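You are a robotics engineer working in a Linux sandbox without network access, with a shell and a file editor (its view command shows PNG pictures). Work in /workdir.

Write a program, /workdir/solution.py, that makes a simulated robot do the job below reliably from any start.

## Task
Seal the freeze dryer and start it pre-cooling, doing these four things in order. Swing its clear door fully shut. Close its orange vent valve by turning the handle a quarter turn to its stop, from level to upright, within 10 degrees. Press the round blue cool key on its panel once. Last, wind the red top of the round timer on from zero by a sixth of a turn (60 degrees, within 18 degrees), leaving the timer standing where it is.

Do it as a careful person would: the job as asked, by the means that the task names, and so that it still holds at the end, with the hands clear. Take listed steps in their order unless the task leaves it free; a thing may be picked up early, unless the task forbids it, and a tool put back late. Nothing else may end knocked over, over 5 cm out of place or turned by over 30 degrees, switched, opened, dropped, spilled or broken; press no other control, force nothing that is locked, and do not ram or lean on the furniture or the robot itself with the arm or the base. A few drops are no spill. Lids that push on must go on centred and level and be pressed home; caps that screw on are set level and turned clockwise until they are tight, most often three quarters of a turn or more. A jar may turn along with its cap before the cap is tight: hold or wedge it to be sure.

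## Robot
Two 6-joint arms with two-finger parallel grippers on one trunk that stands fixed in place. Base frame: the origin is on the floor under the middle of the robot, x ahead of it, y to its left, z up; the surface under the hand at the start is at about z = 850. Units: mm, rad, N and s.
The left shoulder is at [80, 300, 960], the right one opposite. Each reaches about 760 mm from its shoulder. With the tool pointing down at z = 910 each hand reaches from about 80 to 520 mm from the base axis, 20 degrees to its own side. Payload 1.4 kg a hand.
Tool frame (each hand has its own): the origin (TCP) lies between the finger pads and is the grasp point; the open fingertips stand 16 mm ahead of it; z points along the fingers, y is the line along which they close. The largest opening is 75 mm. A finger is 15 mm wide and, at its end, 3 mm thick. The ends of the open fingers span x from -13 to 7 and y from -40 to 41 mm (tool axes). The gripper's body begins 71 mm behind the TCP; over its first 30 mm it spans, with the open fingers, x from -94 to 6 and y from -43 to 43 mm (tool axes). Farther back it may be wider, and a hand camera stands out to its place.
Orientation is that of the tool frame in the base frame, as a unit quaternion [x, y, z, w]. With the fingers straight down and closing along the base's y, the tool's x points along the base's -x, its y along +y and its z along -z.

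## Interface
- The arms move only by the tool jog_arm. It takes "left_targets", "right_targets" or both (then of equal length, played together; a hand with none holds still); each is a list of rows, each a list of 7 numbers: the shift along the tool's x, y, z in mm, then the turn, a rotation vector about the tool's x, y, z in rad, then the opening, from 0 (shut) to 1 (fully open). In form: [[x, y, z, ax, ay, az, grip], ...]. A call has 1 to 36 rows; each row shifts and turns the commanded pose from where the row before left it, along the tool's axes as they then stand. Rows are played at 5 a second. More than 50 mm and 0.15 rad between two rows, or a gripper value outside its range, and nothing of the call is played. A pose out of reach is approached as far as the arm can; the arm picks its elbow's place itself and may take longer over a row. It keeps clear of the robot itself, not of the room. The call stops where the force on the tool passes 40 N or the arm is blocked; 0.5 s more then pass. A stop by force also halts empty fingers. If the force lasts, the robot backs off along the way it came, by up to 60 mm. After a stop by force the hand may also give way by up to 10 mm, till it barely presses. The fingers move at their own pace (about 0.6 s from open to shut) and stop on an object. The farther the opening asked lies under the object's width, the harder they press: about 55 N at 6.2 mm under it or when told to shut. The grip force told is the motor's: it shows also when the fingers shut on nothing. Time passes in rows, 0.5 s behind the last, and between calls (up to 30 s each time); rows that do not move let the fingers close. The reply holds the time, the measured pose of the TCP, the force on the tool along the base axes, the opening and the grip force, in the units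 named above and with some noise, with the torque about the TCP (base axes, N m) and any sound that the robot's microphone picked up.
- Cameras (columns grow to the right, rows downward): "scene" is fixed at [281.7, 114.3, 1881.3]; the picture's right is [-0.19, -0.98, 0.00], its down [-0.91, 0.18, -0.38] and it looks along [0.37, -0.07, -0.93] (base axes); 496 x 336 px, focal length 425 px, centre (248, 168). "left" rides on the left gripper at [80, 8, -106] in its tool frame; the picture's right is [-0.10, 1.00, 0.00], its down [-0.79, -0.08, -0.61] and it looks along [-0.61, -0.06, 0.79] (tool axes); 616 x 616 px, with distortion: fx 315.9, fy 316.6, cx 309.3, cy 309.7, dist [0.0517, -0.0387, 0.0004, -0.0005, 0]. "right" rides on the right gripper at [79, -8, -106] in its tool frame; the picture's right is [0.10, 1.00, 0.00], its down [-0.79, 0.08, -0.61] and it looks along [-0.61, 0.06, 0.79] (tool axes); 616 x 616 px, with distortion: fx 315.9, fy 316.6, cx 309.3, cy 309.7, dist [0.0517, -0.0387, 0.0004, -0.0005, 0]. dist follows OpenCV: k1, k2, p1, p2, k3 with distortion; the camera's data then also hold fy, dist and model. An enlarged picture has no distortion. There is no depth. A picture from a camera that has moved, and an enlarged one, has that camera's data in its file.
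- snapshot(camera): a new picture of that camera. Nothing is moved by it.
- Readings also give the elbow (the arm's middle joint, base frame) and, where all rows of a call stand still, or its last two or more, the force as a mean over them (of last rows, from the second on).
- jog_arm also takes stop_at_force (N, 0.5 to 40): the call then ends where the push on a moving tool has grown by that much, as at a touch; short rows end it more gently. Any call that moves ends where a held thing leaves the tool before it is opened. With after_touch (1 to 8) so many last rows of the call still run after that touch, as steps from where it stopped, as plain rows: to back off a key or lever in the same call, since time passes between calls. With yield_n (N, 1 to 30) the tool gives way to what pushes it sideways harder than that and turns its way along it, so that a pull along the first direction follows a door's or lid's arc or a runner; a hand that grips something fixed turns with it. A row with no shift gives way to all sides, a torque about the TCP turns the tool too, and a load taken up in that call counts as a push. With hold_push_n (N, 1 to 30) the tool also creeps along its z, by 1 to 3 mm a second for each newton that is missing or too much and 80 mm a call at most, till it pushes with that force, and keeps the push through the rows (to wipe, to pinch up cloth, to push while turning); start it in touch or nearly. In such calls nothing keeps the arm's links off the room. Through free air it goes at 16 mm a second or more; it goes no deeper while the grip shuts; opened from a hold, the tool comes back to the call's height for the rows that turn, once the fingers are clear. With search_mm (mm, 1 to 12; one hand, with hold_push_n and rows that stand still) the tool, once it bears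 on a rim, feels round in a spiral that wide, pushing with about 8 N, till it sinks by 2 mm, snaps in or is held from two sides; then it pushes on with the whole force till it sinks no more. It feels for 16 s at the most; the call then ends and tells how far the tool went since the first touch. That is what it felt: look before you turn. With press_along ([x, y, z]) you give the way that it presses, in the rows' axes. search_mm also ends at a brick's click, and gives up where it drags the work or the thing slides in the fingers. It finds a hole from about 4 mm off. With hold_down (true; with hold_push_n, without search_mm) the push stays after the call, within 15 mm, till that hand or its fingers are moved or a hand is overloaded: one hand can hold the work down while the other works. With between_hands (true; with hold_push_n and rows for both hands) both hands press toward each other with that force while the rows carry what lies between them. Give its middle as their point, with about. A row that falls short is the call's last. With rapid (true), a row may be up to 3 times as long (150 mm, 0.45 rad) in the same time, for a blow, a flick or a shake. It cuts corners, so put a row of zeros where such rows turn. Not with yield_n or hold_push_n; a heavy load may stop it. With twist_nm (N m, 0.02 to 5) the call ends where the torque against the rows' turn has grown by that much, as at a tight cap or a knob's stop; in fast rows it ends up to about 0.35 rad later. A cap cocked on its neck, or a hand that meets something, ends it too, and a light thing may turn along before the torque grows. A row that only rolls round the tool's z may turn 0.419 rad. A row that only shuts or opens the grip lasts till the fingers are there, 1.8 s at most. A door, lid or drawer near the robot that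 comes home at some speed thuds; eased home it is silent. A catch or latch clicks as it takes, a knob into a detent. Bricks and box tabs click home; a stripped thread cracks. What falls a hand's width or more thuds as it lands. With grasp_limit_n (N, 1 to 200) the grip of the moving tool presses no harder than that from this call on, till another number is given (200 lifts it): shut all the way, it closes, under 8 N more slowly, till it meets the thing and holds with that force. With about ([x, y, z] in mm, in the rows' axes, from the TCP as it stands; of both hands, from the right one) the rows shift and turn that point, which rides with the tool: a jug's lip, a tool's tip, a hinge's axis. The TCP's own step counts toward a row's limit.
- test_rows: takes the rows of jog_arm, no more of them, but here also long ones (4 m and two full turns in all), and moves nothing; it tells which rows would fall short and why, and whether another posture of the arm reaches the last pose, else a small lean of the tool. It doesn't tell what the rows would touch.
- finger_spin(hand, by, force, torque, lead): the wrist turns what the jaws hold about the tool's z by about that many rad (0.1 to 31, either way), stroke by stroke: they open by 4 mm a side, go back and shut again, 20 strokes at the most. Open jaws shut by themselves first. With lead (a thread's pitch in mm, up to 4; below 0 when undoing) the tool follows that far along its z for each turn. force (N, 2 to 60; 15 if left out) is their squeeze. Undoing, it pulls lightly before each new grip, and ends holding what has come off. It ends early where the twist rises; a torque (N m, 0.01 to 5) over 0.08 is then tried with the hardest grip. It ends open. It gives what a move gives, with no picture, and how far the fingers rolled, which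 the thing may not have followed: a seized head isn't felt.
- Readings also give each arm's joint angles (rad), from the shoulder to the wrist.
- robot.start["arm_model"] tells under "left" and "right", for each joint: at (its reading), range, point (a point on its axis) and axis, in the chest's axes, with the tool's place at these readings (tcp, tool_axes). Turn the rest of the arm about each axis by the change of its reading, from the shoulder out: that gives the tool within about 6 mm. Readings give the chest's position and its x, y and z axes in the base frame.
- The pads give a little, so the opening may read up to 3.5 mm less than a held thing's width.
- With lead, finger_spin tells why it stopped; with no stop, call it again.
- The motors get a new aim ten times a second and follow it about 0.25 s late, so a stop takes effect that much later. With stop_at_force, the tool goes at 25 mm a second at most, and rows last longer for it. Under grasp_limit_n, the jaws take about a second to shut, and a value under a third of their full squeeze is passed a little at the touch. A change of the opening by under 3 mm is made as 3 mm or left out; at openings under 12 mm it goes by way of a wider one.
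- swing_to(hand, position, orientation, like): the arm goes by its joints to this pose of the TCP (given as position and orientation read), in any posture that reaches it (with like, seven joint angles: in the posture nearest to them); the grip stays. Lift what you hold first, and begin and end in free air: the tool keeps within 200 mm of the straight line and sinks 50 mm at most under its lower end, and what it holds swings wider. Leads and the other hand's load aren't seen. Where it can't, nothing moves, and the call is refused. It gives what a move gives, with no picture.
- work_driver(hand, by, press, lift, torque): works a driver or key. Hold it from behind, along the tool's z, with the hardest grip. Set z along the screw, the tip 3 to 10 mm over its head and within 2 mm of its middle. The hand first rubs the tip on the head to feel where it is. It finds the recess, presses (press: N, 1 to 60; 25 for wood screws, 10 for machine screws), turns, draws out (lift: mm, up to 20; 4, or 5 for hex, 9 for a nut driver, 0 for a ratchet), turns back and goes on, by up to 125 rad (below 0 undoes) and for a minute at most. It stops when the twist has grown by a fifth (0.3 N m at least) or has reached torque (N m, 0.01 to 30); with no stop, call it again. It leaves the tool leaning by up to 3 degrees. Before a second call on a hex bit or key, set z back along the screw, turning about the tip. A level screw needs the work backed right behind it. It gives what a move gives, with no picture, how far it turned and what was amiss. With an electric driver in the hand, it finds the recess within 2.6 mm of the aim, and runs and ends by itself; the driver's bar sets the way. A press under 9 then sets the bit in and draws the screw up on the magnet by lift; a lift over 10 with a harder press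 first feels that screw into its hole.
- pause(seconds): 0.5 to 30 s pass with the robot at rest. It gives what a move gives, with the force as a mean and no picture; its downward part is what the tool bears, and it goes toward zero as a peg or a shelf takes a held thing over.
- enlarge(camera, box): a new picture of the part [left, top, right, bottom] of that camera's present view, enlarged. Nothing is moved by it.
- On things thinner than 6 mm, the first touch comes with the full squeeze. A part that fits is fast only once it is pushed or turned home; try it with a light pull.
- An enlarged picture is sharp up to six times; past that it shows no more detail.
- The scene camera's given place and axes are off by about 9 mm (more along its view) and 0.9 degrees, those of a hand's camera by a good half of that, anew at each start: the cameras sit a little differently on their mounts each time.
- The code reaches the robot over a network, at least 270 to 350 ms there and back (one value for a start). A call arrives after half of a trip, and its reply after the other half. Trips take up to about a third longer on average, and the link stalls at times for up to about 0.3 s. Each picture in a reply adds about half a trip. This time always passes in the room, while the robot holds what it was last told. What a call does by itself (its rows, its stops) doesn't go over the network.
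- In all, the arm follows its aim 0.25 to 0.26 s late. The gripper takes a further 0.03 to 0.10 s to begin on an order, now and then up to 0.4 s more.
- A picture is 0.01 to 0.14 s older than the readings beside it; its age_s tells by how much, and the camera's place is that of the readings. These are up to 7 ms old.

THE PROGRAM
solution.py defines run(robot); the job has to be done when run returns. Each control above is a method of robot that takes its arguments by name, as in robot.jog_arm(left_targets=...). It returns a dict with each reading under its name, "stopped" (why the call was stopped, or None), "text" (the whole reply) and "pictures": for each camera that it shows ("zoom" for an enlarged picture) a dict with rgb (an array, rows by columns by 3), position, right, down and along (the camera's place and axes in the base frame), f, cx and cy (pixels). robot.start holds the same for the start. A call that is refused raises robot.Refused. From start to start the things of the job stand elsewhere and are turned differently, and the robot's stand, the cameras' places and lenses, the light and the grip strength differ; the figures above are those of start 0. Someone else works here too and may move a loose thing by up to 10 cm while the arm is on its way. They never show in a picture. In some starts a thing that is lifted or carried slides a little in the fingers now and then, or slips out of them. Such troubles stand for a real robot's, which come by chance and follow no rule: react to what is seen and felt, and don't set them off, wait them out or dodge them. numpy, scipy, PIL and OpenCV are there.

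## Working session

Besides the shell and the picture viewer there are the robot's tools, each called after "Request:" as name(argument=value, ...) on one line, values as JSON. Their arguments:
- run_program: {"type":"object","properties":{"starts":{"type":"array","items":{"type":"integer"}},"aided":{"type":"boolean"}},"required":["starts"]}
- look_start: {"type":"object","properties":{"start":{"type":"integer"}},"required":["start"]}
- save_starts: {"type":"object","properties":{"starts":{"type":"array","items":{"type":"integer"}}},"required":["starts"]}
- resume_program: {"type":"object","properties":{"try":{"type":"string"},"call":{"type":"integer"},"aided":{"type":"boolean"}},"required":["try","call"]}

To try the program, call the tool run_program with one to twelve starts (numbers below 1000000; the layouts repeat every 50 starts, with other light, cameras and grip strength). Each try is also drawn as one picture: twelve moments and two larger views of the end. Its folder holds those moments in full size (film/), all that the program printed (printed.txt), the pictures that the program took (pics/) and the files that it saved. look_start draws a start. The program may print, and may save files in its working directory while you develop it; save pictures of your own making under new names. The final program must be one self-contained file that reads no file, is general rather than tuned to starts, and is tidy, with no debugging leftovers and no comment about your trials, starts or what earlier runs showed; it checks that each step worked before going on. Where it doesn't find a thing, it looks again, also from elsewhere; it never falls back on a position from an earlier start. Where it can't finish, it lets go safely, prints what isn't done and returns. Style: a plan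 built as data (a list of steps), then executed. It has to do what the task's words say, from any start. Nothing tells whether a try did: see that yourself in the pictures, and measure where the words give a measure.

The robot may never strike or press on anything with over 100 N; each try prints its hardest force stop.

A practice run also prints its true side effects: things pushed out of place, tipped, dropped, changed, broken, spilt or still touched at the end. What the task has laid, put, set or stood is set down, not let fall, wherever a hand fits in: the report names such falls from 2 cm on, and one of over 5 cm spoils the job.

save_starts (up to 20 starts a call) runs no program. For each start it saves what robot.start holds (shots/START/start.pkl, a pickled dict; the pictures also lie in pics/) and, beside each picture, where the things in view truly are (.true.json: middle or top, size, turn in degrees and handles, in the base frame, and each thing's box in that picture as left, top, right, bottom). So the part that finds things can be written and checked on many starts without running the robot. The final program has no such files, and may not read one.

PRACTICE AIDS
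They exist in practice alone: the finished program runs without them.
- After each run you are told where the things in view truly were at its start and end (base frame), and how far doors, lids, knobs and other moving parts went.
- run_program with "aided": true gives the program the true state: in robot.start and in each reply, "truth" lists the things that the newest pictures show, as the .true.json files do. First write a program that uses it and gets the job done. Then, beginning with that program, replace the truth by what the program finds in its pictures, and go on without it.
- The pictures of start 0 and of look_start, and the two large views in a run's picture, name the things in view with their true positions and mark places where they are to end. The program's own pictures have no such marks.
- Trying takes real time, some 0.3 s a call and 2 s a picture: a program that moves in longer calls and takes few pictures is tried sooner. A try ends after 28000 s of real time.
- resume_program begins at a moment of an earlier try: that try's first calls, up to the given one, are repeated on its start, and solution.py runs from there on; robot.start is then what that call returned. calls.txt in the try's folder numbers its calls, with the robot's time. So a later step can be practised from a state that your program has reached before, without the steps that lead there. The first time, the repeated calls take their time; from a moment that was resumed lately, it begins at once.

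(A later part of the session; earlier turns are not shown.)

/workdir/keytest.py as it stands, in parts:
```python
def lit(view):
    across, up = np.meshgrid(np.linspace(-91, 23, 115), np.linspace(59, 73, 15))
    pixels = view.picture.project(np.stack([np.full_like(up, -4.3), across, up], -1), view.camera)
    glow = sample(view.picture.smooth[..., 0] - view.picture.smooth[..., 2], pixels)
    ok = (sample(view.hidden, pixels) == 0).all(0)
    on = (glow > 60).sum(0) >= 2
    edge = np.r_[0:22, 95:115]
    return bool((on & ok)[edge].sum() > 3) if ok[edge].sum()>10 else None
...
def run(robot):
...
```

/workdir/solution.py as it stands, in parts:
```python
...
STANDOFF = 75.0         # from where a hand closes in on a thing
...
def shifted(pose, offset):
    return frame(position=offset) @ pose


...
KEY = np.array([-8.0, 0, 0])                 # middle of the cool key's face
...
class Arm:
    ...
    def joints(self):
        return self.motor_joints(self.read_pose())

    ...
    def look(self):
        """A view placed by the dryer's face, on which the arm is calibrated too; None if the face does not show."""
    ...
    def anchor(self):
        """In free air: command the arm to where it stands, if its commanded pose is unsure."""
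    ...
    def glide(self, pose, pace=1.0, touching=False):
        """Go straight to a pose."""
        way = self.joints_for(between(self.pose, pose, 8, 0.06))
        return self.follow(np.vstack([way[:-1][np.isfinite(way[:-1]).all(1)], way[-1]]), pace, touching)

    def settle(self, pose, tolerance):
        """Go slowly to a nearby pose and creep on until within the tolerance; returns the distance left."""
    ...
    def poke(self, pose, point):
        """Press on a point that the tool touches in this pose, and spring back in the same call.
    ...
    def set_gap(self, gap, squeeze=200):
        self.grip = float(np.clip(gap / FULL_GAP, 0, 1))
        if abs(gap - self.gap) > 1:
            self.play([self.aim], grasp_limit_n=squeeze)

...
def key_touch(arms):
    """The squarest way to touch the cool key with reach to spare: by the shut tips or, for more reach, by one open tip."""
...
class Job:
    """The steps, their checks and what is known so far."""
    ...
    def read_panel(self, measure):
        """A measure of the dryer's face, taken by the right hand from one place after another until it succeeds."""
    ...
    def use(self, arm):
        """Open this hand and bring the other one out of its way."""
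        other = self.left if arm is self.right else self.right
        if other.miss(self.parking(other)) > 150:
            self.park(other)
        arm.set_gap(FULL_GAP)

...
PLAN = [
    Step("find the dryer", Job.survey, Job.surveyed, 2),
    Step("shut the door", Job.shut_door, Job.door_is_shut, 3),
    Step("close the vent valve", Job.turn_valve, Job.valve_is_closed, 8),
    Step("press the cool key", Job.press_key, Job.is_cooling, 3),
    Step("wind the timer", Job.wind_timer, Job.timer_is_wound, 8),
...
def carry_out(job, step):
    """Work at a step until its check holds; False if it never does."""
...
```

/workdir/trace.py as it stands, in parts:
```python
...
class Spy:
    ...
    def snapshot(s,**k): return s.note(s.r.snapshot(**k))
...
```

```bash
cd /workdir && cat src/h_job.py
```

```text
# ---------------------------------------------------------------- the job

class Job:
    """The steps, their checks and what is known so far."""

    def __init__(self, robot):
        self.robot, self.room = robot, Room()
        self.arms = self.left, self.right = [Arm(robot, side, self.room) for side in ("left", "right")]
        self.overhead_timer = None      # the timer's place as the scene camera last saw it, in the base frame
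        self.door = self.valve = None
        self.door_latched = self.timer_measured = self.timer_nudged = False
        self.pokes = 0
        self.wound_until = 0.0          # the time at which the timer will be back at zero

    @property
    def time(self):
        return max(arm.reply["time"] for arm in self.arms)

    @property
    def wound(self):
        return max(self.wound_until - self.time, 0) * RUN_DOWN

    @wound.setter
    def wound(self, angle):
        self.wound_until = self.time + angle / RUN_DOWN

    # looking

    @staticmethod
    def lookout(arm, inward, height):
        """A pose close to the body, heading inward by an angle, with the camera facing ahead."""
        side = 1 if arm.side == "left" else -1
        return frame(attitude(-side * inward, 22), arm.shoulder * (1, 1, 0) + (350, -side * 70, height))

    def find_dryer(self, arm):
        if not arm.sightings and arm.pose[2, 3] < TABLE + 100:
            arm.glide(shifted(arm.pose, 70 * Z))
        for inward, height in ((32, 20), (15, 50), (50, 50), (0, 0), (32, 90)):
            arm.follow(arm.joints_for(self.lookout(arm, inward, height))[None])
            view = arm.look()
            if view:
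                return view
        raise Unfinished("the dryer is nowhere to be seen")

    def parking(self, arm):
        return shifted(self.lookout(arm, 10, 20), (-30, 90 if arm.side == "left" else -90, 0))

    def park(self, arm):
        arm.set_gap(FULL_GAP)
        arm.travel(self.parking(arm))

    def read_panel(self, measure):
        """A measure of the dryer's face, taken by the right hand from one place after another until it succeeds."""
        self.right.set_gap(FULL_GAP)
        for position, yaw, pitch in (((-170, -110, -20), 15, 25), ((-200, -110, 25), 22, 20), ((-150, -140, -10), 30, 15)):
            self.right.travel(frame(attitude(yaw, pitch), position))
            view = self.right.look()
            result = view and measure(view)
            if result is not None:
                return result
        raise Unfinished("the dryer's panel cannot be read")

    def glance_at_timer(self):
        """Keep track of the timer with the scene camera; True if it has been moved."""
        picture = Picture(self.robot.snapshot(camera="scene")["pictures"]["scene"])
        seen = spot_timer(View(picture, picture.read, np.zeros_like(picture.light)), TABLE_HEIGHT)
        if seen is None:
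            return False
        rim = CAP_PROFILE[1][1]
        seen = picture.on_plane(picture.project([seen + rim * Z], picture.read), picture.read, 2, TABLE_HEIGHT + rim)[0]
        if self.overhead_timer is None:
            self.overhead_timer = seen
        if self.room.timer is None:
            self.room.timer = place(inverse(self.right.true_dryer), seen) * (1, 1, 0) + TABLE * Z
        shift = (seen - self.overhead_timer) @ self.right.dryer[:3, :3]
        if np.linalg.norm(shift) < 12:
            return False
        self.overhead_timer, self.room.timer, self.timer_measured = seen, self.room.timer + shift, False
        return True

    def see_timer(self, arm):
        """The view from where the arm stands, if it shows the timer, whose place is then noted."""
        view = arm.snapshot()
        timer = spot_timer(view, TABLE)
        if timer is None and self.room.timer is not None:
            timer = fit_timer(view, self.room.timer)
        self.timer_measured = timer is not None
        if timer is None:
            return None
        if self.room.timer is not None and np.linalg.norm(timer - self.room.timer) > 8:
            self.overhead_timer = None
        self.room.timer = timer
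        return view

    def find_timer(self, arms):
        """Measure the timer's place with a hand's camera, searching the table if it is not where it was thought."""
        self.glance_at_timer()
        if self.timer_measured:
            return
        places = [] if self.room.timer is None else [self.room.timer]
        places += [np.array([x, y, TABLE]) for x, y in product((-120, -300), (-60, -260, 140))]
        for where in places:
            arm = min(arms, key=lambda arm: np.linalg.norm(where - arm.shoulder))
            pose = timer_lookout(arm, where)
            if pose is not None:
                self.use(arm)
                arm.travel(pose)
                if self.see_timer(arm):
                    return
        raise Unfinished("the timer is nowhere to be seen")

    def use(self, arm):
        """Open this hand and bring the other one out of its way."""
        other = self.left if arm is self.right else self.right
        if other.miss(self.parking(other)) > 150:
            self.park(other)
        arm.set_gap(FULL_GAP)

    # the steps

    def survey(self):
        views = [self.find_dryer(arm) for arm in self.arms]
        self.door = max(door_angle(views, least=10), 42)
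        self.room.door_angles = [self.door - 15, self.door, self.door + 8]
        self.glance_at_timer()

    def surveyed(self):
        return self.door is not None

    def shut_door(self):
        arm, begin = self.left, self.door + 14
        self.use(arm)
        arm.travel(backed(door_touch(begin), 40))
        arm.set_gap(0)
        self.room.door_angles = list(np.linspace(0, self.door, 5))
        try:
            self.door_latched = arm.follow(arm.joints_for(door_touch(np.linspace(begin, 8, 12))), 0.45, touching=True)
            for angle in np.arange(6.0, -4, -2):
                if self.door_latched and angle < 2 or arm.force[0] < -30:
                    break
                self.door_latched |= arm.glide(door_touch(angle), 0.3, touching=True)
        finally:
            arm.back_off(80)

    def door_is_shut(self):
        self.park(self.left)
        self.right.travel(frame(attitude(35, 22), (-260, -140, 0)))
        view = self.right.look()
        if view:
            self.door = door_angle([view])
        self.room.door_angles = [self.door]
        return self.door <= 3

    def turn_valve(self):
        arm = self.right
        self.use(arm)
        if self.valve is None:
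            self.valve = self.read_panel(valve_angle)
        self.glance_at_timer()
        if self.room.timer is None or np.linalg.norm(self.room.timer - VALVE) < 380:
            self.find_timer([arm])
        stroke = valve_stroke(arm, self.valve)
        if stroke is None:
            raise Unfinished("the valve is out of reach")
        clearance, hold, end = stroke
        if clearance < TIGHT and self.room.timer is not None and not self.timer_nudged:
            return self.nudge_timer(timer_nudge(arm, self.valve))
        pose = hold.pose(self.valve)
        arm.set_gap(hold.gap)
        arm.travel(backed(pose, VALVE_STANDOFF))
        arm.look()
        if self.glance_at_timer():
            raise Unfinished("the timer was moved")
        try:
            arm.settle(backed(pose, 22), 2.5)
            if arm.settle(pose, 2.5) > 8:
                raise Unfinished("the fingers did not get round the valve")
            arm.set_gap(0, VALVE_SQUEEZE)
            if not hold.width - 4 < arm.gap < hold.width + 16:
                raise Unfinished("the fingers missed the valve")
            arm.follow(arm.joints_for(hold.pose(np.linspace(self.valve, end, 12))), 0.5, touching=True)
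        finally:
            self.valve = None
            arm.set_gap(hold.gap)
            arm.back_off(VALVE_STANDOFF)

    def valve_is_closed(self):
        self.valve = self.read_panel(valve_angle)
        return self.valve >= 90 - VALVE_TOLERANCE

    def press_key(self):
        """One firm press: the key switches over anew each time that it is touched."""
        if self.pokes and self.is_cooling():
            return
        arm, gap, pose = key_touch(self.arms)
        self.use(arm)
        arm.set_gap(gap)
        for distance, move in ((STANDOFF, arm.travel), (35, arm.glide)):
            move(shifted(pose, -distance * X))
            arm.look()
        try:
            if arm.settle(shifted(pose, -12 * X), 2.5) > 6:
                raise Unfinished("the finger did not get to the key")
            self.pokes += 1
            arm.poke(shifted(pose, (self.pokes - 1) * X), KEY)
        finally:
            arm.back_off(STANDOFF - 12)

    def is_cooling(self):
        self.use(self.right)
        return self.read_panel(display_width) > 0.6

    def reach_for_timer(self, angle):
        """Bring a hand in front of the timer, set for turning its top by an angle."""
        winding = winding_stroke(self.arms, self.room.timer, angle)
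        if winding is None or winding.clearance < TIGHT:
            raise Unfinished("the timer is out of reach")
        self.use(winding.arm)
        winding.arm.travel(backed(timer_hold(self.room.timer, winding.heading, winding.pitch), STANDOFF))
        return winding

    def nudge_timer(self, offset):
        _, arm, pitch, heading, _ = self.reach_for_timer(0)
        try:
            self.grasp_timer(arm, heading, pitch)
            self.timer_nudged = True
            arm.settle(shifted(arm.pose, offset), 4)
            self.room.timer, self.overhead_timer, self.timer_measured = self.room.timer + offset, None, False
        finally:
            arm.set_gap(FULL_GAP)
            arm.back_off(STANDOFF)

    def wind_timer(self):
        self.find_timer(self.arms)
        _, arm, pitch, heading, sweep = self.reach_for_timer(WIND_AIM + FOOT_SLIP - self.wound)
        try:
            view = self.grasp_timer(arm, heading, pitch)
            timer = self.room.timer
            before, mark = scale_marks(view, timer), index_mark(view, timer)
            drift = arm.pose[:3, 3] - timer_hold(timer, heading, pitch)[:3, 3]
            q = arm.joints_for(shifted(timer_hold(timer, heading - sweep * eased(abs(sweep) / 3.5), pitch), drift))
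            ramp = -WIND_PRESS * eased(5)[:, None] * Z
            arm.bear([arm.joints] * len(ramp), ramp)
            held = arm.pose
            arm.bear(q, [ramp[-1]] * len(q))
            turned = np.degrees(angle_about(Z, arm.pose[:3, 1], held[:3, 1]))
            self.wound += turned - FOOT_SLIP
            arm.bear([q[-1]] * len(ramp), ramp[-1] - 0.85 * ramp)
        finally:
            arm.set_gap(FULL_GAP)
            arm.back_off(40)
        view = self.see_timer(arm)
        if view:
            seen, mark_now = top_turn(before, scale_marks(view, self.room.timer), turned), index_mark(view, self.room.timer)
            self.wound += 0 if seen is None else seen - turned
            self.wound += 0 if mark is None or mark_now is None else FOOT_SLIP - wrapped(mark - mark_now)
        arm.back_off(STANDOFF - 40)

    def grasp_timer(self, arm, heading, pitch):
        """Close in on the timer by sight and take it by its top; returns the last view before the fingers reach it."""
        for distance, allowance in ((STANDOFF, 40), (40, 12)):
            expected = self.room.timer
            arm.glide(backed(timer_hold(expected, heading, pitch), distance), 0.5)
            view = self.see_timer(arm)
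            if view is None or np.linalg.norm(self.room.timer - expected) > allowance:
                raise Unfinished("the timer was moved")
        if arm.settle(timer_hold(self.room.timer, heading, pitch), 1.5) > 5:
            raise Unfinished("the fingers did not get round the timer")
        arm.set_gap(0, TIMER_SQUEEZE)
        if abs(arm.gap - 2 * TIMER_RADIUS) > 4:
            raise Unfinished("the fingers missed the timer")
        return view

    def timer_is_wound(self):
        return abs(self.wound - WIND_AIM) <= WIND_TOLERANCE

    def stand_clear(self):
        for arm in self.arms:
            try:
                if arm.sightings:
                    self.park(arm)
            except (Unfinished, self.robot.Refused) as trouble:
                print(f"The {arm.side} arm stays where it is: {trouble}")


Step = namedtuple("Step", "name act check tries")

PLAN = [
    Step("find the dryer", Job.survey, Job.surveyed, 2),
    Step("shut the door", Job.shut_door, Job.door_is_shut, 3),
    Step("close the vent valve", Job.turn_valve, Job.valve_is_closed, 8),
    Step("press the cool key", Job.press_key, Job.is_cooling, 3),
    Step("wind the timer", Job.wind_timer, Job.timer_is_wound, 8),
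]


def carry_out(job, step):
    """Work at a step until its check holds; False if it never does."""
    for _ in range(step.tries):
        try:
            step.act(job)
            if step.check(job):
                return True
        except (Unfinished, job.robot.Refused) as trouble:
            print(f"{step.name}: {trouble}")
    return False


def run(robot):
    job = Job(robot)
    for index, step in enumerate(PLAN):
        if not carry_out(job, step):
            print("Not done:", ", ".join(step.name for step in PLAN[index:]))
            break
    else:
        print(f"All done; the timer is wound by {job.wound:.0f} degrees.")
    job.stand_clear()
```

```bash
cd /workdir && cat src/b_camera.py src/c_hand_shape.py src/d_dryer.py src/d_timer.py
```

```text
# ---------------------------------------------------------------- pictures

class Picture:
    """A picture with its lens and the camera's pose as read."""

    def __init__(self, data):
        self.rgb = np.ascontiguousarray(data["rgb"])
        self.focal = np.array([data["f"], data.get("fy", data["f"])])
        self.centre = np.array([data["cx"], data["cy"]])
        self.dist = np.array(data.get("dist", np.zeros(5)), float)
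        axes = np.transpose([data["right"], data["down"], data["along"]])
        self.read = frame(exp_rot(log_rot(axes)), data["position"])
        self.smooth = cv2.GaussianBlur(self.rgb.astype(np.float32), (0, 0), 0.7)
        self.light = np.log(self.smooth.mean(2) + 40)

    def project(self, points, pose):
        """Pixels of points, the camera standing at pose; far off for points out of view."""
        local = (np.asarray(points, float) - pose[:3, 3]) @ pose[:3, :3]
        x, y = np.moveaxis(local[..., :2] / np.maximum(local[..., 2:], 1e-3), -1, 0)
        k1, k2, p1, p2, k3 = self.dist
        r = np.minimum(x * x + y * y, 2.2)
        gain = 1 + r * (k1 + r * (k2 + r * k3))
        bent = [x * gain + 2 * p1 * x * y + p2 * (r + 2 * x * x), y * gain + p1 * (r + 2 * y * y) + 2 * p2 * x * y]
        return np.stack(bent, -1) * self.focal + self.centre

    def rays(self, pixels, pose):
        matrix = np.array([[self.focal[0], 0, self.centre[0]], [0, self.focal[1], self.centre[1]], [0, 0, 1]])
        flat = cv2.undistortPoints(np.asarray(pixels, float).reshape(-1, 1, 2), matrix, self.dist).reshape(-1, 2)
        return unit(np.c_[flat, np.ones(len(flat))] @ pose[:3, :3].T)

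    def on_plane(self, pixels, pose, axis, level):
        """Where the rays through pixels meet the plane on which one coordinate equals level."""
        rays = self.rays(pixels, pose)
        return pose[:3, 3] + rays * ((level - pose[axis, 3]) / rays[:, axis])[:, None]

    def colour(self, name):
        """How strongly each pixel shows a colour; about 0 for grey and 0.5 or more for the colour."""
        r, g, b = np.moveaxis(self.smooth, -1, 0)
        if name == "blue":
            return (b - r) / (b + 90)
        if name == "orange":
            return np.minimum(r - g, 4 * (g - b)) / (r + 30)
        return np.minimum(r - g, r - g - 2.5 * (g - b)) / (r + 30)


View = namedtuple("View", "picture camera hidden")


def sample(image, pixels):
    """An image's values at fractional pixels; NaN outside it."""
    return map_coordinates(image, [pixels[..., 1], pixels[..., 0]], order=1, cval=np.nan)


def blobs(mask, least):
    """Pixel lists of a mask's connected parts, largest first."""
    count, labels, stats, _ = cv2.connectedComponentsWithStats(mask.astype(np.uint8))
    order = sorted(range(1, count), key=lambda i: -stats[i, cv2.CC_STAT_AREA])
    return [np.argwhere(labels == i)[:, ::-1] for i in order[:6] if stats[i, cv2.CC_STAT_AREA] >= least]


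def seek_edges(image, pixels, normals, reach, least):
    """Along each normal, the steepest rise of the image within reach, and whether there is one."""
    steps = np.arange(-reach - 1, reach + 1.01, 0.5)
    values = sample(image, pixels[:, None] + normals[:, None] * steps[:, None])
    rise, steps = np.nan_to_num(values[:, 2:] - values[:, :-2]), steps[1:-1]
    best = np.clip(np.argmax(rise * (1 - 0.3 * (steps / reach) ** 2), 1), 1, len(steps) - 2)
    before, top, after = (rise[np.arange(len(best)), best + k] for k in (-1, 0, 1))
    offset = steps[best] + 0.5 * np.clip(0.5 * (before - after) / np.minimum(before - 2 * top + after, -1e-6), -1, 1)
    found = (top > least) & (top >= before) & (top >= after) & np.isfinite(values).all(1)
    return pixels + normals * offset[:, None], found


# ---------------------------------------------------------------- the hand's shape (tool frame)

FULL_GAP = 75.0
TIP_AHEAD = 16.0
TIP_CORNERS = np.array([[5.3, -38.7, 14.5], [5.3, 39.7, 14.5]])     # of the open fingers, as the camera sees them
FINGER_SECTIONS = np.array([[16, -7, 3], [-10, -31, 9], [-32, -51, 18], [-48, -82, 24], [-64, -95, 24]])
FINGER_EDGE = 6.5       # sections above: z, least x, thickness; this is the greatest x of all of them


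def finger_section(z, gap):
    """The corners of both fingers' sections at one z."""
    back, thick = (np.interp(-z, -FINGER_SECTIONS[:, 0], FINGER_SECTIONS[:, k]) for k in (1, 2))
    corners = box_corners((back, gap / 2), (FINGER_EDGE, gap / 2 + thick))
    return [np.c_[corners * (1, side), np.full(4, z)] for side in (-1, 1)]


def hand_mask(picture, mount, gap):
    """Pixels that the hand covers in its own camera's picture."""
    parts = [box_corners((-95, -48, -85), (7, 48, -65)), box_corners((-70, -30, -130), (-12, 30, -85))]
    for near, far in zip(FINGER_SECTIONS[:, 0], FINGER_SECTIONS[1:, 0]):
        parts += [np.vstack(pair) for pair in zip(finger_section(near, gap), finger_section(far, gap))]
    mask = np.zeros(picture.light.shape, np.uint8)
    for part in parts:
        pixels = np.clip(picture.project(part, mount), -9000, 9000).astype(np.int32)
        cv2.fillConvexPoly(mask, cv2.convexHull(pixels), 1)
    return cv2.dilate(mask, np.ones((11, 11), np.uint8)).astype(np.float32)


def find_fingertip(picture, mount, side):
    """Pixel of an open finger's foremost corner, or None."""
    corner = TIP_CORNERS[(side + 1) // 2]
    pixel = picture.project(corner, mount)
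    outline = picture.project(corner + [[-12, -1.5 * side, 0], [0, -1.5 * side, 0], [0, 1.5 * side, 0],
                                        [0, 7 * side, -22]], mount) - pixel
    inside = outline[[0, 3]].mean(0)
    points, normals = [], []
    for a, b in zip(outline, outline[1:]):
        normal = unit((b - a)[::-1] * (1, -1))
        points += list(np.linspace(a, b, 8))
        normals += [normal * np.sign(normal @ (a - inside))] * 8
    tries = pixel + np.array(list(product(range(-40, 41), repeat=2)))[:, None] + points
    rise = np.nan_to_num(sample(picture.light, tries + 1.5 * np.array(normals))
                         - sample(picture.light, tries - 1.5 * np.array(normals)))
    score = (np.sign(rise) * np.sqrt(np.abs(rise))).mean(1)
    if score.max() < 0.25:
        return None
    pixel = tries[np.argmax(score), 0] - points[0]
    grid = pixel + np.stack(np.meshgrid(np.arange(-8, 8, 0.25), np.arange(-10, 8, 0.25)), -1)
    patch = sample(picture.light, grid)
    dark = blobs(patch < (np.percentile(patch[-16:], 15) + np.median(patch[:24])) / 2, 100)
    if not dark:
        return None
    top = dark[0][dark[0][:, 1] <= dark[0][:, 1].min() + 6]
    return grid[0, 0] + 0.25 * np.array([top[:, 0].mean(), top[:, 1].min()])


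def true_mount(picture, mount):
    """The camera's pose on the tool, corrected by where it sees the open fingertips; or None."""
    pixels = [find_fingertip(picture, mount, side) for side in (-1, 1)]
    if any(pixel is None for pixel in pixels):
        return None

    def moved(x):
        return mount @ frame(exp_rot(x[3:]), x[:3])

    def misfit(x):
        return np.r_[(picture.project(TIP_CORNERS, moved(x)) - pixels).ravel() / 0.5, x[:3] / (3, 3, 6), x[3:] / 0.01]

    fit = least_squares(misfit, np.zeros(6), x_scale=(1, 1, 1, 0.01, 0.01, 0.01))
    return moved(fit.x) if fit.cost < 18 else None


# ---------------------------------------------------------------- the dryer
# Its frame: origin on the cabinet's face behind the cool key, x inward, y to the left, z up.

TABLE = -212.0
TABLE_HEIGHT = 850.0
KEY = np.array([-8.0, 0, 0])                 # middle of the cool key's face
KEY_RADIUS = 11.0
KEY_TRAVEL = 2.0
VALVE = np.array([-27.0, -68, -134])         # middle of the valve's bar
BAR_HALF = np.array([10.0, 22, 6])           # the bar's half sizes, level
HINGE = np.array([-14.0, 314, -32])
DOOR_WIDTH = 260.0
DOOR_HALF = np.array([7.0, 120])             # half of its thickness and of its height
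HANDLE = np.array([-42.0, -245, 0])          # middle of its upright grip, in the door's frame

Outline = namedtuple("Outline", "points normals fine")


def face_outline(door_open):
    """Points on the edges of the dryer's face, their normals toward the lighter side, and which are fine detail."""
    points, normals, fine = [], [], []

    def rectangle(x, right, left, bottom, top, detail, step):
        corners = np.array([[x, right, bottom], [x, left, bottom], [x, left, top], [x, right, top]])
        for a, b, normal in zip(corners, np.roll(corners, -1, 0), (-Z, Y, Z, -Y)):
            for point in np.linspace(a, b, int(np.linalg.norm(b - a) / step) + 2)[1:-1]:
                points.append(point), normals.append(normal), fine.append(detail)

    rectangle(-2.0, -105.8, 38.0, -101.9, 113.0, False, 6)         # panel
    rectangle(-4.3, -93.5, 25.9, 28.0, 49.5, True, 7)              # displays
    rectangle(-4.3, -93.5, 25.9, 55.1, 76.6, True, 7)
    rectangle(-2.6, -1.4, 26.8, -164.5, -120.8, False, 6)          # the power switch's bezel
    if door_open:
        rectangle(-1.7, 61.1, 307.8, -150.0, 84.9, False, 16)      # the door's gasket
    for y, angle in product((0, -62), range(0, 360, 24)):          # keys
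        outward = turn(X, angle) @ Y
        points.append(KEY + y * Y + KEY_RADIUS * outward), normals.append(-outward), fine.append(False)
    return Outline(np.array(points), np.array(normals), np.array(fine))


Sighting = namedtuple("Sighting", "camera weight hits share")


def nudged(pose, x):
    """The pose shifted by x[:3] and turned in place by x[3:] / 200 rad."""
    return frame(exp_rot(x[3:] / 200) @ pose[:3, :3], pose[:3, 3] + x[:3])


def pose_gap(a, b):
    """The x for which nudged(b, x) is a."""
    return np.concatenate([a[..., :3, 3] - b[..., :3, 3],
                           200 * log_rot(a[..., :3, :3] @ np.swapaxes(b[..., :3, :3], -1, -2))], -1)


def image_normals(picture, pose, points, normals, tangents):
    """Pixels of edge points and the edges' normals in the picture."""
    pixels = picture.project(points, pose)
    across = unit((picture.project(points + tangents, pose) - pixels)[:, ::-1] * (1, -1) + 1e-9)
    side = np.sign(((picture.project(points + normals, pose) - pixels) * across).sum(1))
    return pixels, across * side[:, None]


def fit_face(picture, hidden, face, guess, reaches):
    """The camera's pose in the dryer's frame, from a guess, by laying the outline on the picture's edges."""
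    pose = guess
    for reach in reaches:
        pixels, normals = image_normals(picture, pose, face.points, face.normals, np.cross(face.normals, X))
        shown = (sample(hidden, pixels) == 0) & (~face.fine | (reach <= 4))
        edges, found = seek_edges(picture.light, pixels, normals, reach, 0.07)
        use = shown & found
        if use.sum() < 30:
            return None

        def misfit(x):
            miss = ((picture.project(face.points[use], nudged(pose, x)) - edges[use]) * normals[use]).sum(1)
            return np.r_[miss, pose_gap(nudged(pose, x), guess) * reach / 150]

        fit = least_squares(misfit, np.zeros(6), loss="cauchy", f_scale=reach / 5, max_nfev=12)
        pose = nudged(pose, fit.x)
    hits = int((np.abs(fit.fun[:-6]) < 0.7).sum())
    spread = np.linalg.inv(fit.jac.T @ fit.jac) * 4.0 + np.diag([0.8, 0.8, 0.8, 0.5, 0.5, 0.5]) ** 2
    return Sighting(pose, np.linalg.cholesky(np.linalg.inv(spread)).T, hits, hits / shown.sum())


def face_guesses(picture, guess):
    """Camera poses, turned about as the guess is, that lay the cool key on a blue spot and the valve on an orange one."""
    oranges = [blob.mean(0) for blob in blobs(picture.colour("orange") > 0.4, 20)]
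    guesses = []
    for blue in blobs(picture.colour("blue") > 0.33, 20):
        rays = picture.rays(blue, guess)
        distance = KEY_RADIUS / (2 * np.sqrt(np.linalg.eigvalsh(np.cov(rays.T))[-1]))
        seed = frame(guess[:3, :3], KEY - distance * unit(rays.mean(0)))
        guesses.append((12 + abs(seed[2, 3] - guess[2, 3]) / 30, seed))
        for orange in oranges:
            def misfit(x):
                miss = picture.project([KEY, VALVE], nudged(seed, x)) - [blue.mean(0), orange]
                return np.r_[miss.ravel(), x[:3] / (0.25 * distance), x[3:] / 15]

            fit = least_squares(misfit, np.zeros(6), max_nfev=20)
            guesses.append((fit.cost, nudged(seed, fit.x)))
    return [pose for _, pose in sorted(guesses, key=lambda item: item[0])[:4]]


def sight_dryer(picture, hidden, face, guess, sure):
    """The best fit of the dryer's face, or None; sure says that the guess is already close."""
    def good(sighting):
        return sighting is not None and sighting.hits >= 70 and sighting.share >= 0.5

    if sure:
        sighting = fit_face(picture, hidden, face, guess, (10, 6, 4, 2.5, 2))
        if good(sighting):
            return sighting
    fits = [fit_face(picture, hidden, face, pose, (20, 14, 9, 6, 4, 2.5, 2)) for pose in face_guesses(picture, guess)]
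    return max(filter(good, fits), key=lambda sighting: sighting.hits, default=None)


def door_frame(angle):
    """The door's frame: origin on its hinge, y back toward the hinge, x into the door from outside."""
    return frame(turn(Z, -np.asarray(angle, float)), HINGE)


def door_scores(view, angles):
    """For each angle, how well the edges of the door's pane and handle lie on edges in the picture."""
    picture, (thick, high) = view.picture, DOOR_HALF
    lines = [((x, -DOOR_WIDTH, -high), (x, -DOOR_WIDTH, high), 0) for x in (-thick, thick)]
    lines += [((-thick, -DOOR_WIDTH, z), (-thick, -DOOR_WIDTH / 2, z), 0) for z in (-high, high)]
    lines += [(HANDLE - 50 * Z, HANDLE + 50 * Z, radius) for radius in (-5, 5)]
    scores = []
    for angle in angles:
        score = 0.0
        for a, b, radius in lines:
            points = place(door_frame(angle), np.linspace(a, b, 30))
            tangent = unit(points[1] - points[0])
            outward = unit(np.cross(points - view.camera[:3, 3], tangent))
            pixels, normals = image_normals(picture, view.camera, points + radius * outward, outward, tangent)
            across = sample(picture.light, pixels + normals * np.arange(-3.5, 3.6, 0.5)[:, None, None])
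            rise = np.nan_to_num(across[3:] - across[:-3]) * (sample(view.hidden, pixels) == 0)
            score += np.abs(np.clip(rise, -0.15, 0.15).mean(1)).max()
        scores.append(score)
    return np.array(scores)


def door_angle(views, least=0):
    """How far the door stands open."""
    angles = np.arange(least, 91)
    return float(angles[np.argmax(sum(door_scores(view, angles) for view in views))])


def bar_corners(angles, inset=0.0):
    """The corners of the valve's bar, for each angle."""
    return VALVE + box_corners(inset - BAR_HALF, BAR_HALF - inset) @ np.swapaxes(turn(X, angles), 1, 2)


def valve_angle(view):
    """How far the valve's bar is turned from level, clockwise, from its orange outline; or None."""
    picture, directions = view.picture, ring(1, 0, np.arange(0, 360, 10))[:, :2]
    middle = picture.project(VALVE, view.camera)
    size = np.linalg.norm(picture.project(VALVE + BAR_HALF[1] * Z, view.camera) - middle)
    spots = [blob for blob in blobs(picture.colour("orange") > 0.3, size ** 2 / 2)
             if np.linalg.norm(blob.mean(0) - middle) < size / 2]
    if not spots or sample(view.hidden, spots[0].astype(float)).any():
        return None
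    angles = np.arange(-30.0, 121)
    extents = (picture.project(bar_corners(angles, 1.5), view.camera) @ directions.T).max(1)
    miss = extents - (spots[0] @ directions.T).max(0)
    free = np.c_[directions, np.ones(len(directions))]      # the outline may be shifted or swollen
    spread = (miss - miss @ free @ np.linalg.pinv(free)).std(1)
    return float(angles[np.argmin(spread)]) if spread.min() < 0.06 * size else None


def display_width(view):
    """The share of the temperature display's width that its text spans; None if part of it is hidden."""
    across, up = np.meshgrid(np.linspace(-91, 23, 115), np.linspace(59, 73, 15))
    pixels = view.picture.project(np.stack([np.full_like(up, -4.3), across, up], -1), view.camera)
    if not (sample(view.hidden, pixels) == 0).all():
        return None
    glow = sample(view.picture.smooth[..., 0] - view.picture.smooth[..., 2], pixels)
    lit = np.flatnonzero((glow > 0.5 * np.percentile(glow, 97)).sum(0) >= 3)
    return np.ptp(lit) / len(across[0]) if len(lit) else None


# ---------------------------------------------------------------- the timer
# Its place is the middle of its underside; heights are measured from there.

TIMER_RADIUS = 31.0
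TIMER_SEAM = 34.5       # where its foot ends and its top begins
TIMER_HEIGHT = 62.0
CAP_PROFILE = ((31.0, 47.0), (28.4, 54.6), (17.0, 61.0))     # radius and height of the red part's edges
CAP = np.vstack([ring(*edge) for edge in CAP_PROFILE])


def fit_timer(view, guess):
    """The timer's place from the outline of its red cap, or None if no such cap is there."""
    picture, camera = view.picture, view.camera
    red, normals, timer = np.clip(picture.colour("red"), 0, 0.4), ring(1, 0)[:, :2], guess
    size = np.ptp(picture.project(CAP + guess, camera), axis=0).max()
    for reach in np.maximum(np.round(size * np.array([0.25, 0.15, 0.08, 0.04, 0.02])), 2):
        rim = CAP[np.argmax(picture.project(CAP + timer, camera) @ normals.T, 0)]
        edges, found = seek_edges(-red, picture.project(rim + timer, camera), normals, reach, 0.04)
        use = found & (sample(view.hidden, edges) == 0)
        if use.sum() < 25:
            return None

        def misfit(x):
            miss = ((picture.project(rim[use] + x, camera) - edges[use]) * normals[use]).sum(1)
            return np.r_[miss, (x[2] - guess[2]) * reach / 40]

        fit = least_squares(misfit, timer, loss="cauchy", f_scale=reach / 3, max_nfev=12)
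        timer = fit.x
    good = (np.abs(fit.fun[:-1]) < 0.6 + size / 200).sum() >= 36
    return timer if good and abs(timer[2] - guess[2]) < 0.15 * np.linalg.norm(guess - camera[:3, 3]) + 15 else None


def spot_timer(view, table):
    """The timer's place on a table of the given height, or None."""
    red = cv2.morphologyEx((view.picture.colour("red") > 0.25).astype(np.uint8), cv2.MORPH_OPEN, np.ones((3, 3)))
    for blob in blobs(red, 40):
        middle = (blob.min(0) + blob.max(0)) / 2
        guess = view.picture.on_plane([middle], view.camera, 2, table + 53)[0] - 53 * Z
        if view.picture.rays([middle], view.camera)[0, 2] < -0.1:
            timer = fit_timer(view, guess)
            if timer is not None:
                return timer
    return None


def unrolled(view, timer, image, heights):
    """An image of the timer's side: a row for each height, a column for each degree, NaN where it does not show."""
    outward = ring(1, 0, np.arange(360))
    points = timer + TIMER_RADIUS * outward + np.asarray(heights)[:, None, None] * Z
    sight = view.camera[:3, 3] - points
    pixels = view.picture.project(points, view.camera)
    shown = ((unit(sight * (1, 1, 0)) * outward).sum(-1) > 0.42) & (sample(view.hidden, pixels) == 0)
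    return np.where(shown, sample(image, pixels), np.nan)


def scale_marks(view, timer):
    """The ticks and numbers round the timer's top, freed of shading."""
    light = view.picture.light
    return unrolled(view, timer, light - cv2.medianBlur(light, 5) / 2 - cv2.blur(light, (9, 9)) / 2, np.arange(37, 45.6, 0.7))


def top_turn(before, after, expected):
    """How far the top has turned clockwise between two of its scales, near what is expected; or None."""
    matches = []
    for angle in round(expected) + np.arange(-25, 26):
        a, b = before, np.roll(after, angle, 1)
        both = np.isfinite(a + b)
        matches.append((np.corrcoef(a[both], b[both])[0, 1] if both.sum() > 400 else 0, float(angle)))
    match, angle = max(matches)
    return angle if match > 0.4 else None


def index_mark(view, timer):
    """The bearing of the red mark on the timer's foot, or None if it does not show."""
    red = np.nan_to_num(np.median(unrolled(view, timer, view.picture.colour("red"), np.arange(26, 32.0)), 0))
    return float(np.argmax(red)) if red.max() > 0.15 else None
```

```bash
cd /workdir && cat dev.py r7.py r9.py r10.py q1.py q11.py q4.py; ls runs | tail -20; nproc
```

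```text
import glob,pickle,time,json,sys,os
for _f in sorted(glob.glob('/workdir/src/[a-y]_*.py')): exec(compile(open(_f).read(),_f,'exec'))
np.set_printoptions(precision=2,suppress=True,linewidth=200)
def load(f): return pickle.load(open(f,'rb'))
def loadpic(f):
    p=json.load(open(f[:-4]+'.json')); p['rgb']=cv2.imread(f)[:,:,::-1].copy(); return p
def tile(ims,cols,f='v/a.png',w=None):
    if w: ims=[cv2.resize(i,(w,int(i.shape[0]*w/i.shape[1])),interpolation=cv2.INTER_AREA) for i in ims]
    H=max(i.shape[0] for i in ims);W=max(i.shape[1] for i in ims); rows=(len(ims)+cols-1)//cols
    o=np.zeros((H*rows,W*cols,3),np.uint8)
    for k,i in enumerate(ims): o[k//cols*H:k//cols*H+i.shape[0],k%cols*W:k%cols*W+i.shape[1]]=i
    cv2.imwrite(f,o[:,:,::-1])
def dots(im,uv,col=(255,0,255),r=1,k=1):
    for u in np.reshape(uv,(-1,2)):
        if np.abs(u).max()<3000: cv2.circle(im,tuple(int(a) for a in ((u+.5)*k-.5).round()),r,col,-1)
def loadview(f):
    d,cam,hid,cal,T=load(f)[:5]; p=Picture.__new__(Picture); p.__dict__.update(d)
    p.smooth=cv2.GaussianBlur(p.rgb.astype(np.float32),(0,0),0.7); p.light=np.log(p.smooth.mean(2)+40)
    return View(p,cam,hid.astype(np.float32)),T
class Fake:
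    def __init__(s,n): s.start=load(f'/workdir/shots/{n}/start.pkl')
def fakejob(n):
    j=Job(Fake(n)); t={x['name']:x for x in json.load(open(f'/workdir/shots/{n}/pics/000_scene.true.json'))['things']}
    D=np.array(t['vent valve']['pivot'])-[-14,-68,-134]
    for a in j.arms: a.dryer=frame(position=D)
    j.room.timer=np.array(t['kitchen timer']['centre'])-D-17*Z; j.room.door_angles=[0]
    return j
exec(open('dev.py').read())
for n in map(int,sys.argv[1:]) if sys.argv[1:] else range(20):
    j=fakejob(n); t0=time.time(); s=valve_stroke(j.right,0); t1=time.time(); S=[s]
    while S[-1] and S[-1].end<90: S.append(valve_stroke(j.right,S[-1].end))
    t1b=time.time(); a,g,p=key_touch(j.arms); t2=time.time(); w=winding_stroke(j.arms,j.room.timer,62); t3=time.time()
    f=lambda s: s and (round(s.clearance),tuple(s.hold),round(s.end))
    print(n,j.room.timer[:2],*map(f,S),'| key',a.side,g,p[:3,2],p[:3,0].round(1),'|',w and (round(w.clearance),w.arm.side,w.pitch,round(w.heading),round(w.sweep)),'%.1f %.1f %.1f'%(t1-t0,t2-t1b,t3-t2))
exec(open('dev.py').read())
n=int(sys.argv[1]); j=fakejob(n); arm=j.right
if len(sys.argv)>2: arm.dryer[0,3]+=float(sys.argv[2])
marks=np.array([0,32,48,64,80,96.])
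for grip in ((-180,0),(-90,0),(-90,13),(0,0),(90,0)):
    holds=[ValveHold(y,p,*grip) for y in range(-30,51,4) for p in range(0,41,2)]; R=[];C=[]
    for h in holds:
        q=arm.joints_for(backed(h.pose(marks),np.array([[0],[20],[VALVE_STANDOFF]])))
        R.append(arm.clearance(q,h.gap,("valve","cabinet"))); C.append(arm.clearance(q[0],h.gap,("valve","timer")))
    R=np.array(R);C=np.array(C); M=np.where(C>1,R.min(1),-99); out=[]
    for k,m in enumerate(marks):
        i=M[:,k].argmax(); h=holds[i]
        if M[i,k]<-50: continue
        s=R[i,:,k].argmin(); P=backed(h.pose(m),[0,20,45][s]); B=hand_balls(h.gap); d=j.room.distance(place(P,B[:,:3]),('valve','cabinet'))-B[:,3]
        out.append('%d:%d%s s%d b%s%d'%(m,M[i,k],tuple(h[:2]),s,B[d.argmin(),:3].round().astype(int).tolist(),d.min()))
    print(grip,' | '.join(out).replace(', ',','))
exec(open('dev.py').read())
for n,dx in ((12,-15),(12,-5),(12,0),(12,5),(12,10),(12,15),(12,20),(7,-10),(7,0),(7,15),(7,30),(5,0),(16,0),(1,0),(8,0),(9,0),(14,0),(19,0)):
    j=fakejob(n)
    for a in j.arms: a.dryer=shifted(a.dryer,dx*X)
    t0=time.time(); arm,gap,pose=key_touch(j.arms); q=arm.joints_for(pose,0)
    d=pose[:3,2]; print(n,arm.dryer[:2,3],arm.side,gap,'yaw %.0f pitch %.0f'%(np.degrees(np.arctan2(d[1],d[0])),-np.degrees(np.arcsin(d[2]))),pose[:3,0].round(1),'heading %.0f b %.2f k %.1f  %.1fs'%(arm.heading(KEY),q[2],arm.stiffness(q,KEY),time.time()-t0))
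exec(open('dev.py').read())
fs=sys.argv[2:]
tile([loadview('runs/'+f+'.pkl')[0].picture.rgb for f in fs],int(sys.argv[1]))
exec(open('dev.py').read())
ims=[]
for f in sys.argv[1:]:
    v,T=loadview('runs/'+f+'.pkl')
    a,u=np.meshgrid(np.linspace(45,-110,465),np.linspace(110,-30,420))
    px=v.picture.project(np.stack([np.full_like(u,-4.3),a,u],-1),v.camera).astype(np.float32)
    im=cv2.remap(v.picture.rgb,px[...,0],px[...,1],cv2.INTER_CUBIC); cv2.putText(im,f,(5,20),0,0.6,(0,255,0),2); ims.append(im)
tile(ims,4)
exec(open('dev.py').read())
run,t0,t1=sys.argv[1],float(sys.argv[2]),float(sys.argv[3])
for c in load(f'runs/{run}/calls.pkl'):
    if t0<=c['t']<=t1:
        print('%5.1f'%c['t'],c['side'][0],c['kind'][0],len(c['aims']),'q',c['q'].round(3),'q-aim',((c['q']-c['aims'][-1])*1000).round(0),'q-goal',((c['q']-c['goal'])*1000).round(0) if 'goal' in c else '','F',c['F'].round(0),c['text'][:100])
030_start12
030_start17
030_start5
030_start7
031_start11
031_start13
031_start2
031_start3
031_start4
031_start50
031_start57
031_start6
031_start61
031_start62
031_start63
031_start67
032_start2
032_start3
032_start4
032_start5
2
```

```bash
cd /workdir && cp keytest.py keytest_factorial.py && python3 - <<'E'
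s=open('keytest.py').read()
s=s[:s.index('def run(robot):')]+'''def run(robot):
    robot=Spy(robot); job=Job(robot); rng=np.random.default_rng(1)
    carry_out(job,PLAN[0]); carry_out(job,PLAN[1]); state_=False; out=open('res.txt','w')
    job.read_panel(valve_angle)
    arm,gap,pose=key_touch(job.arms); job.use(arm); arm.set_gap(gap)
    for distance, move in ((STANDOFF, arm.travel), (35, arm.glide)):
        move(shifted(pose, -distance * X)); arm.look()
    for i in range(20):
        off=rng.uniform(-1,1,3)*(0.5,1.5,1.5); p=shifted(pose,off); stop=''
        arm.settle(shifted(p,-12*X),2.5); b=arm.joints[2]
        try: arm.poke(p,KEY)
        except Unfinished as e: stop='STOP '+str(e)
        arm.glide(shifted(pose,-45*X),0.7); arm.anchor()
        now=lit(arm.snapshot()); TR['n']=min(TR['n'],12)
        out.write(f"{arm.side} {gap:.0f} k{arm.k:.0f} {i} was {int(state_)} {'ok' if now!=state_ else 'BAD'} {arm.note} b{b:.2f} {stop} {'heard' if arm.nn>10 else ''}\\n"); out.flush(); state_=now
'''
open('keytest.py','w').write(s)
E
cat src/[a-y]_*.py trace.py keytest.py > solution.py; python3 -c "import ast;ast.parse(open('solution.py').read())"
```

```text
(no output)
```

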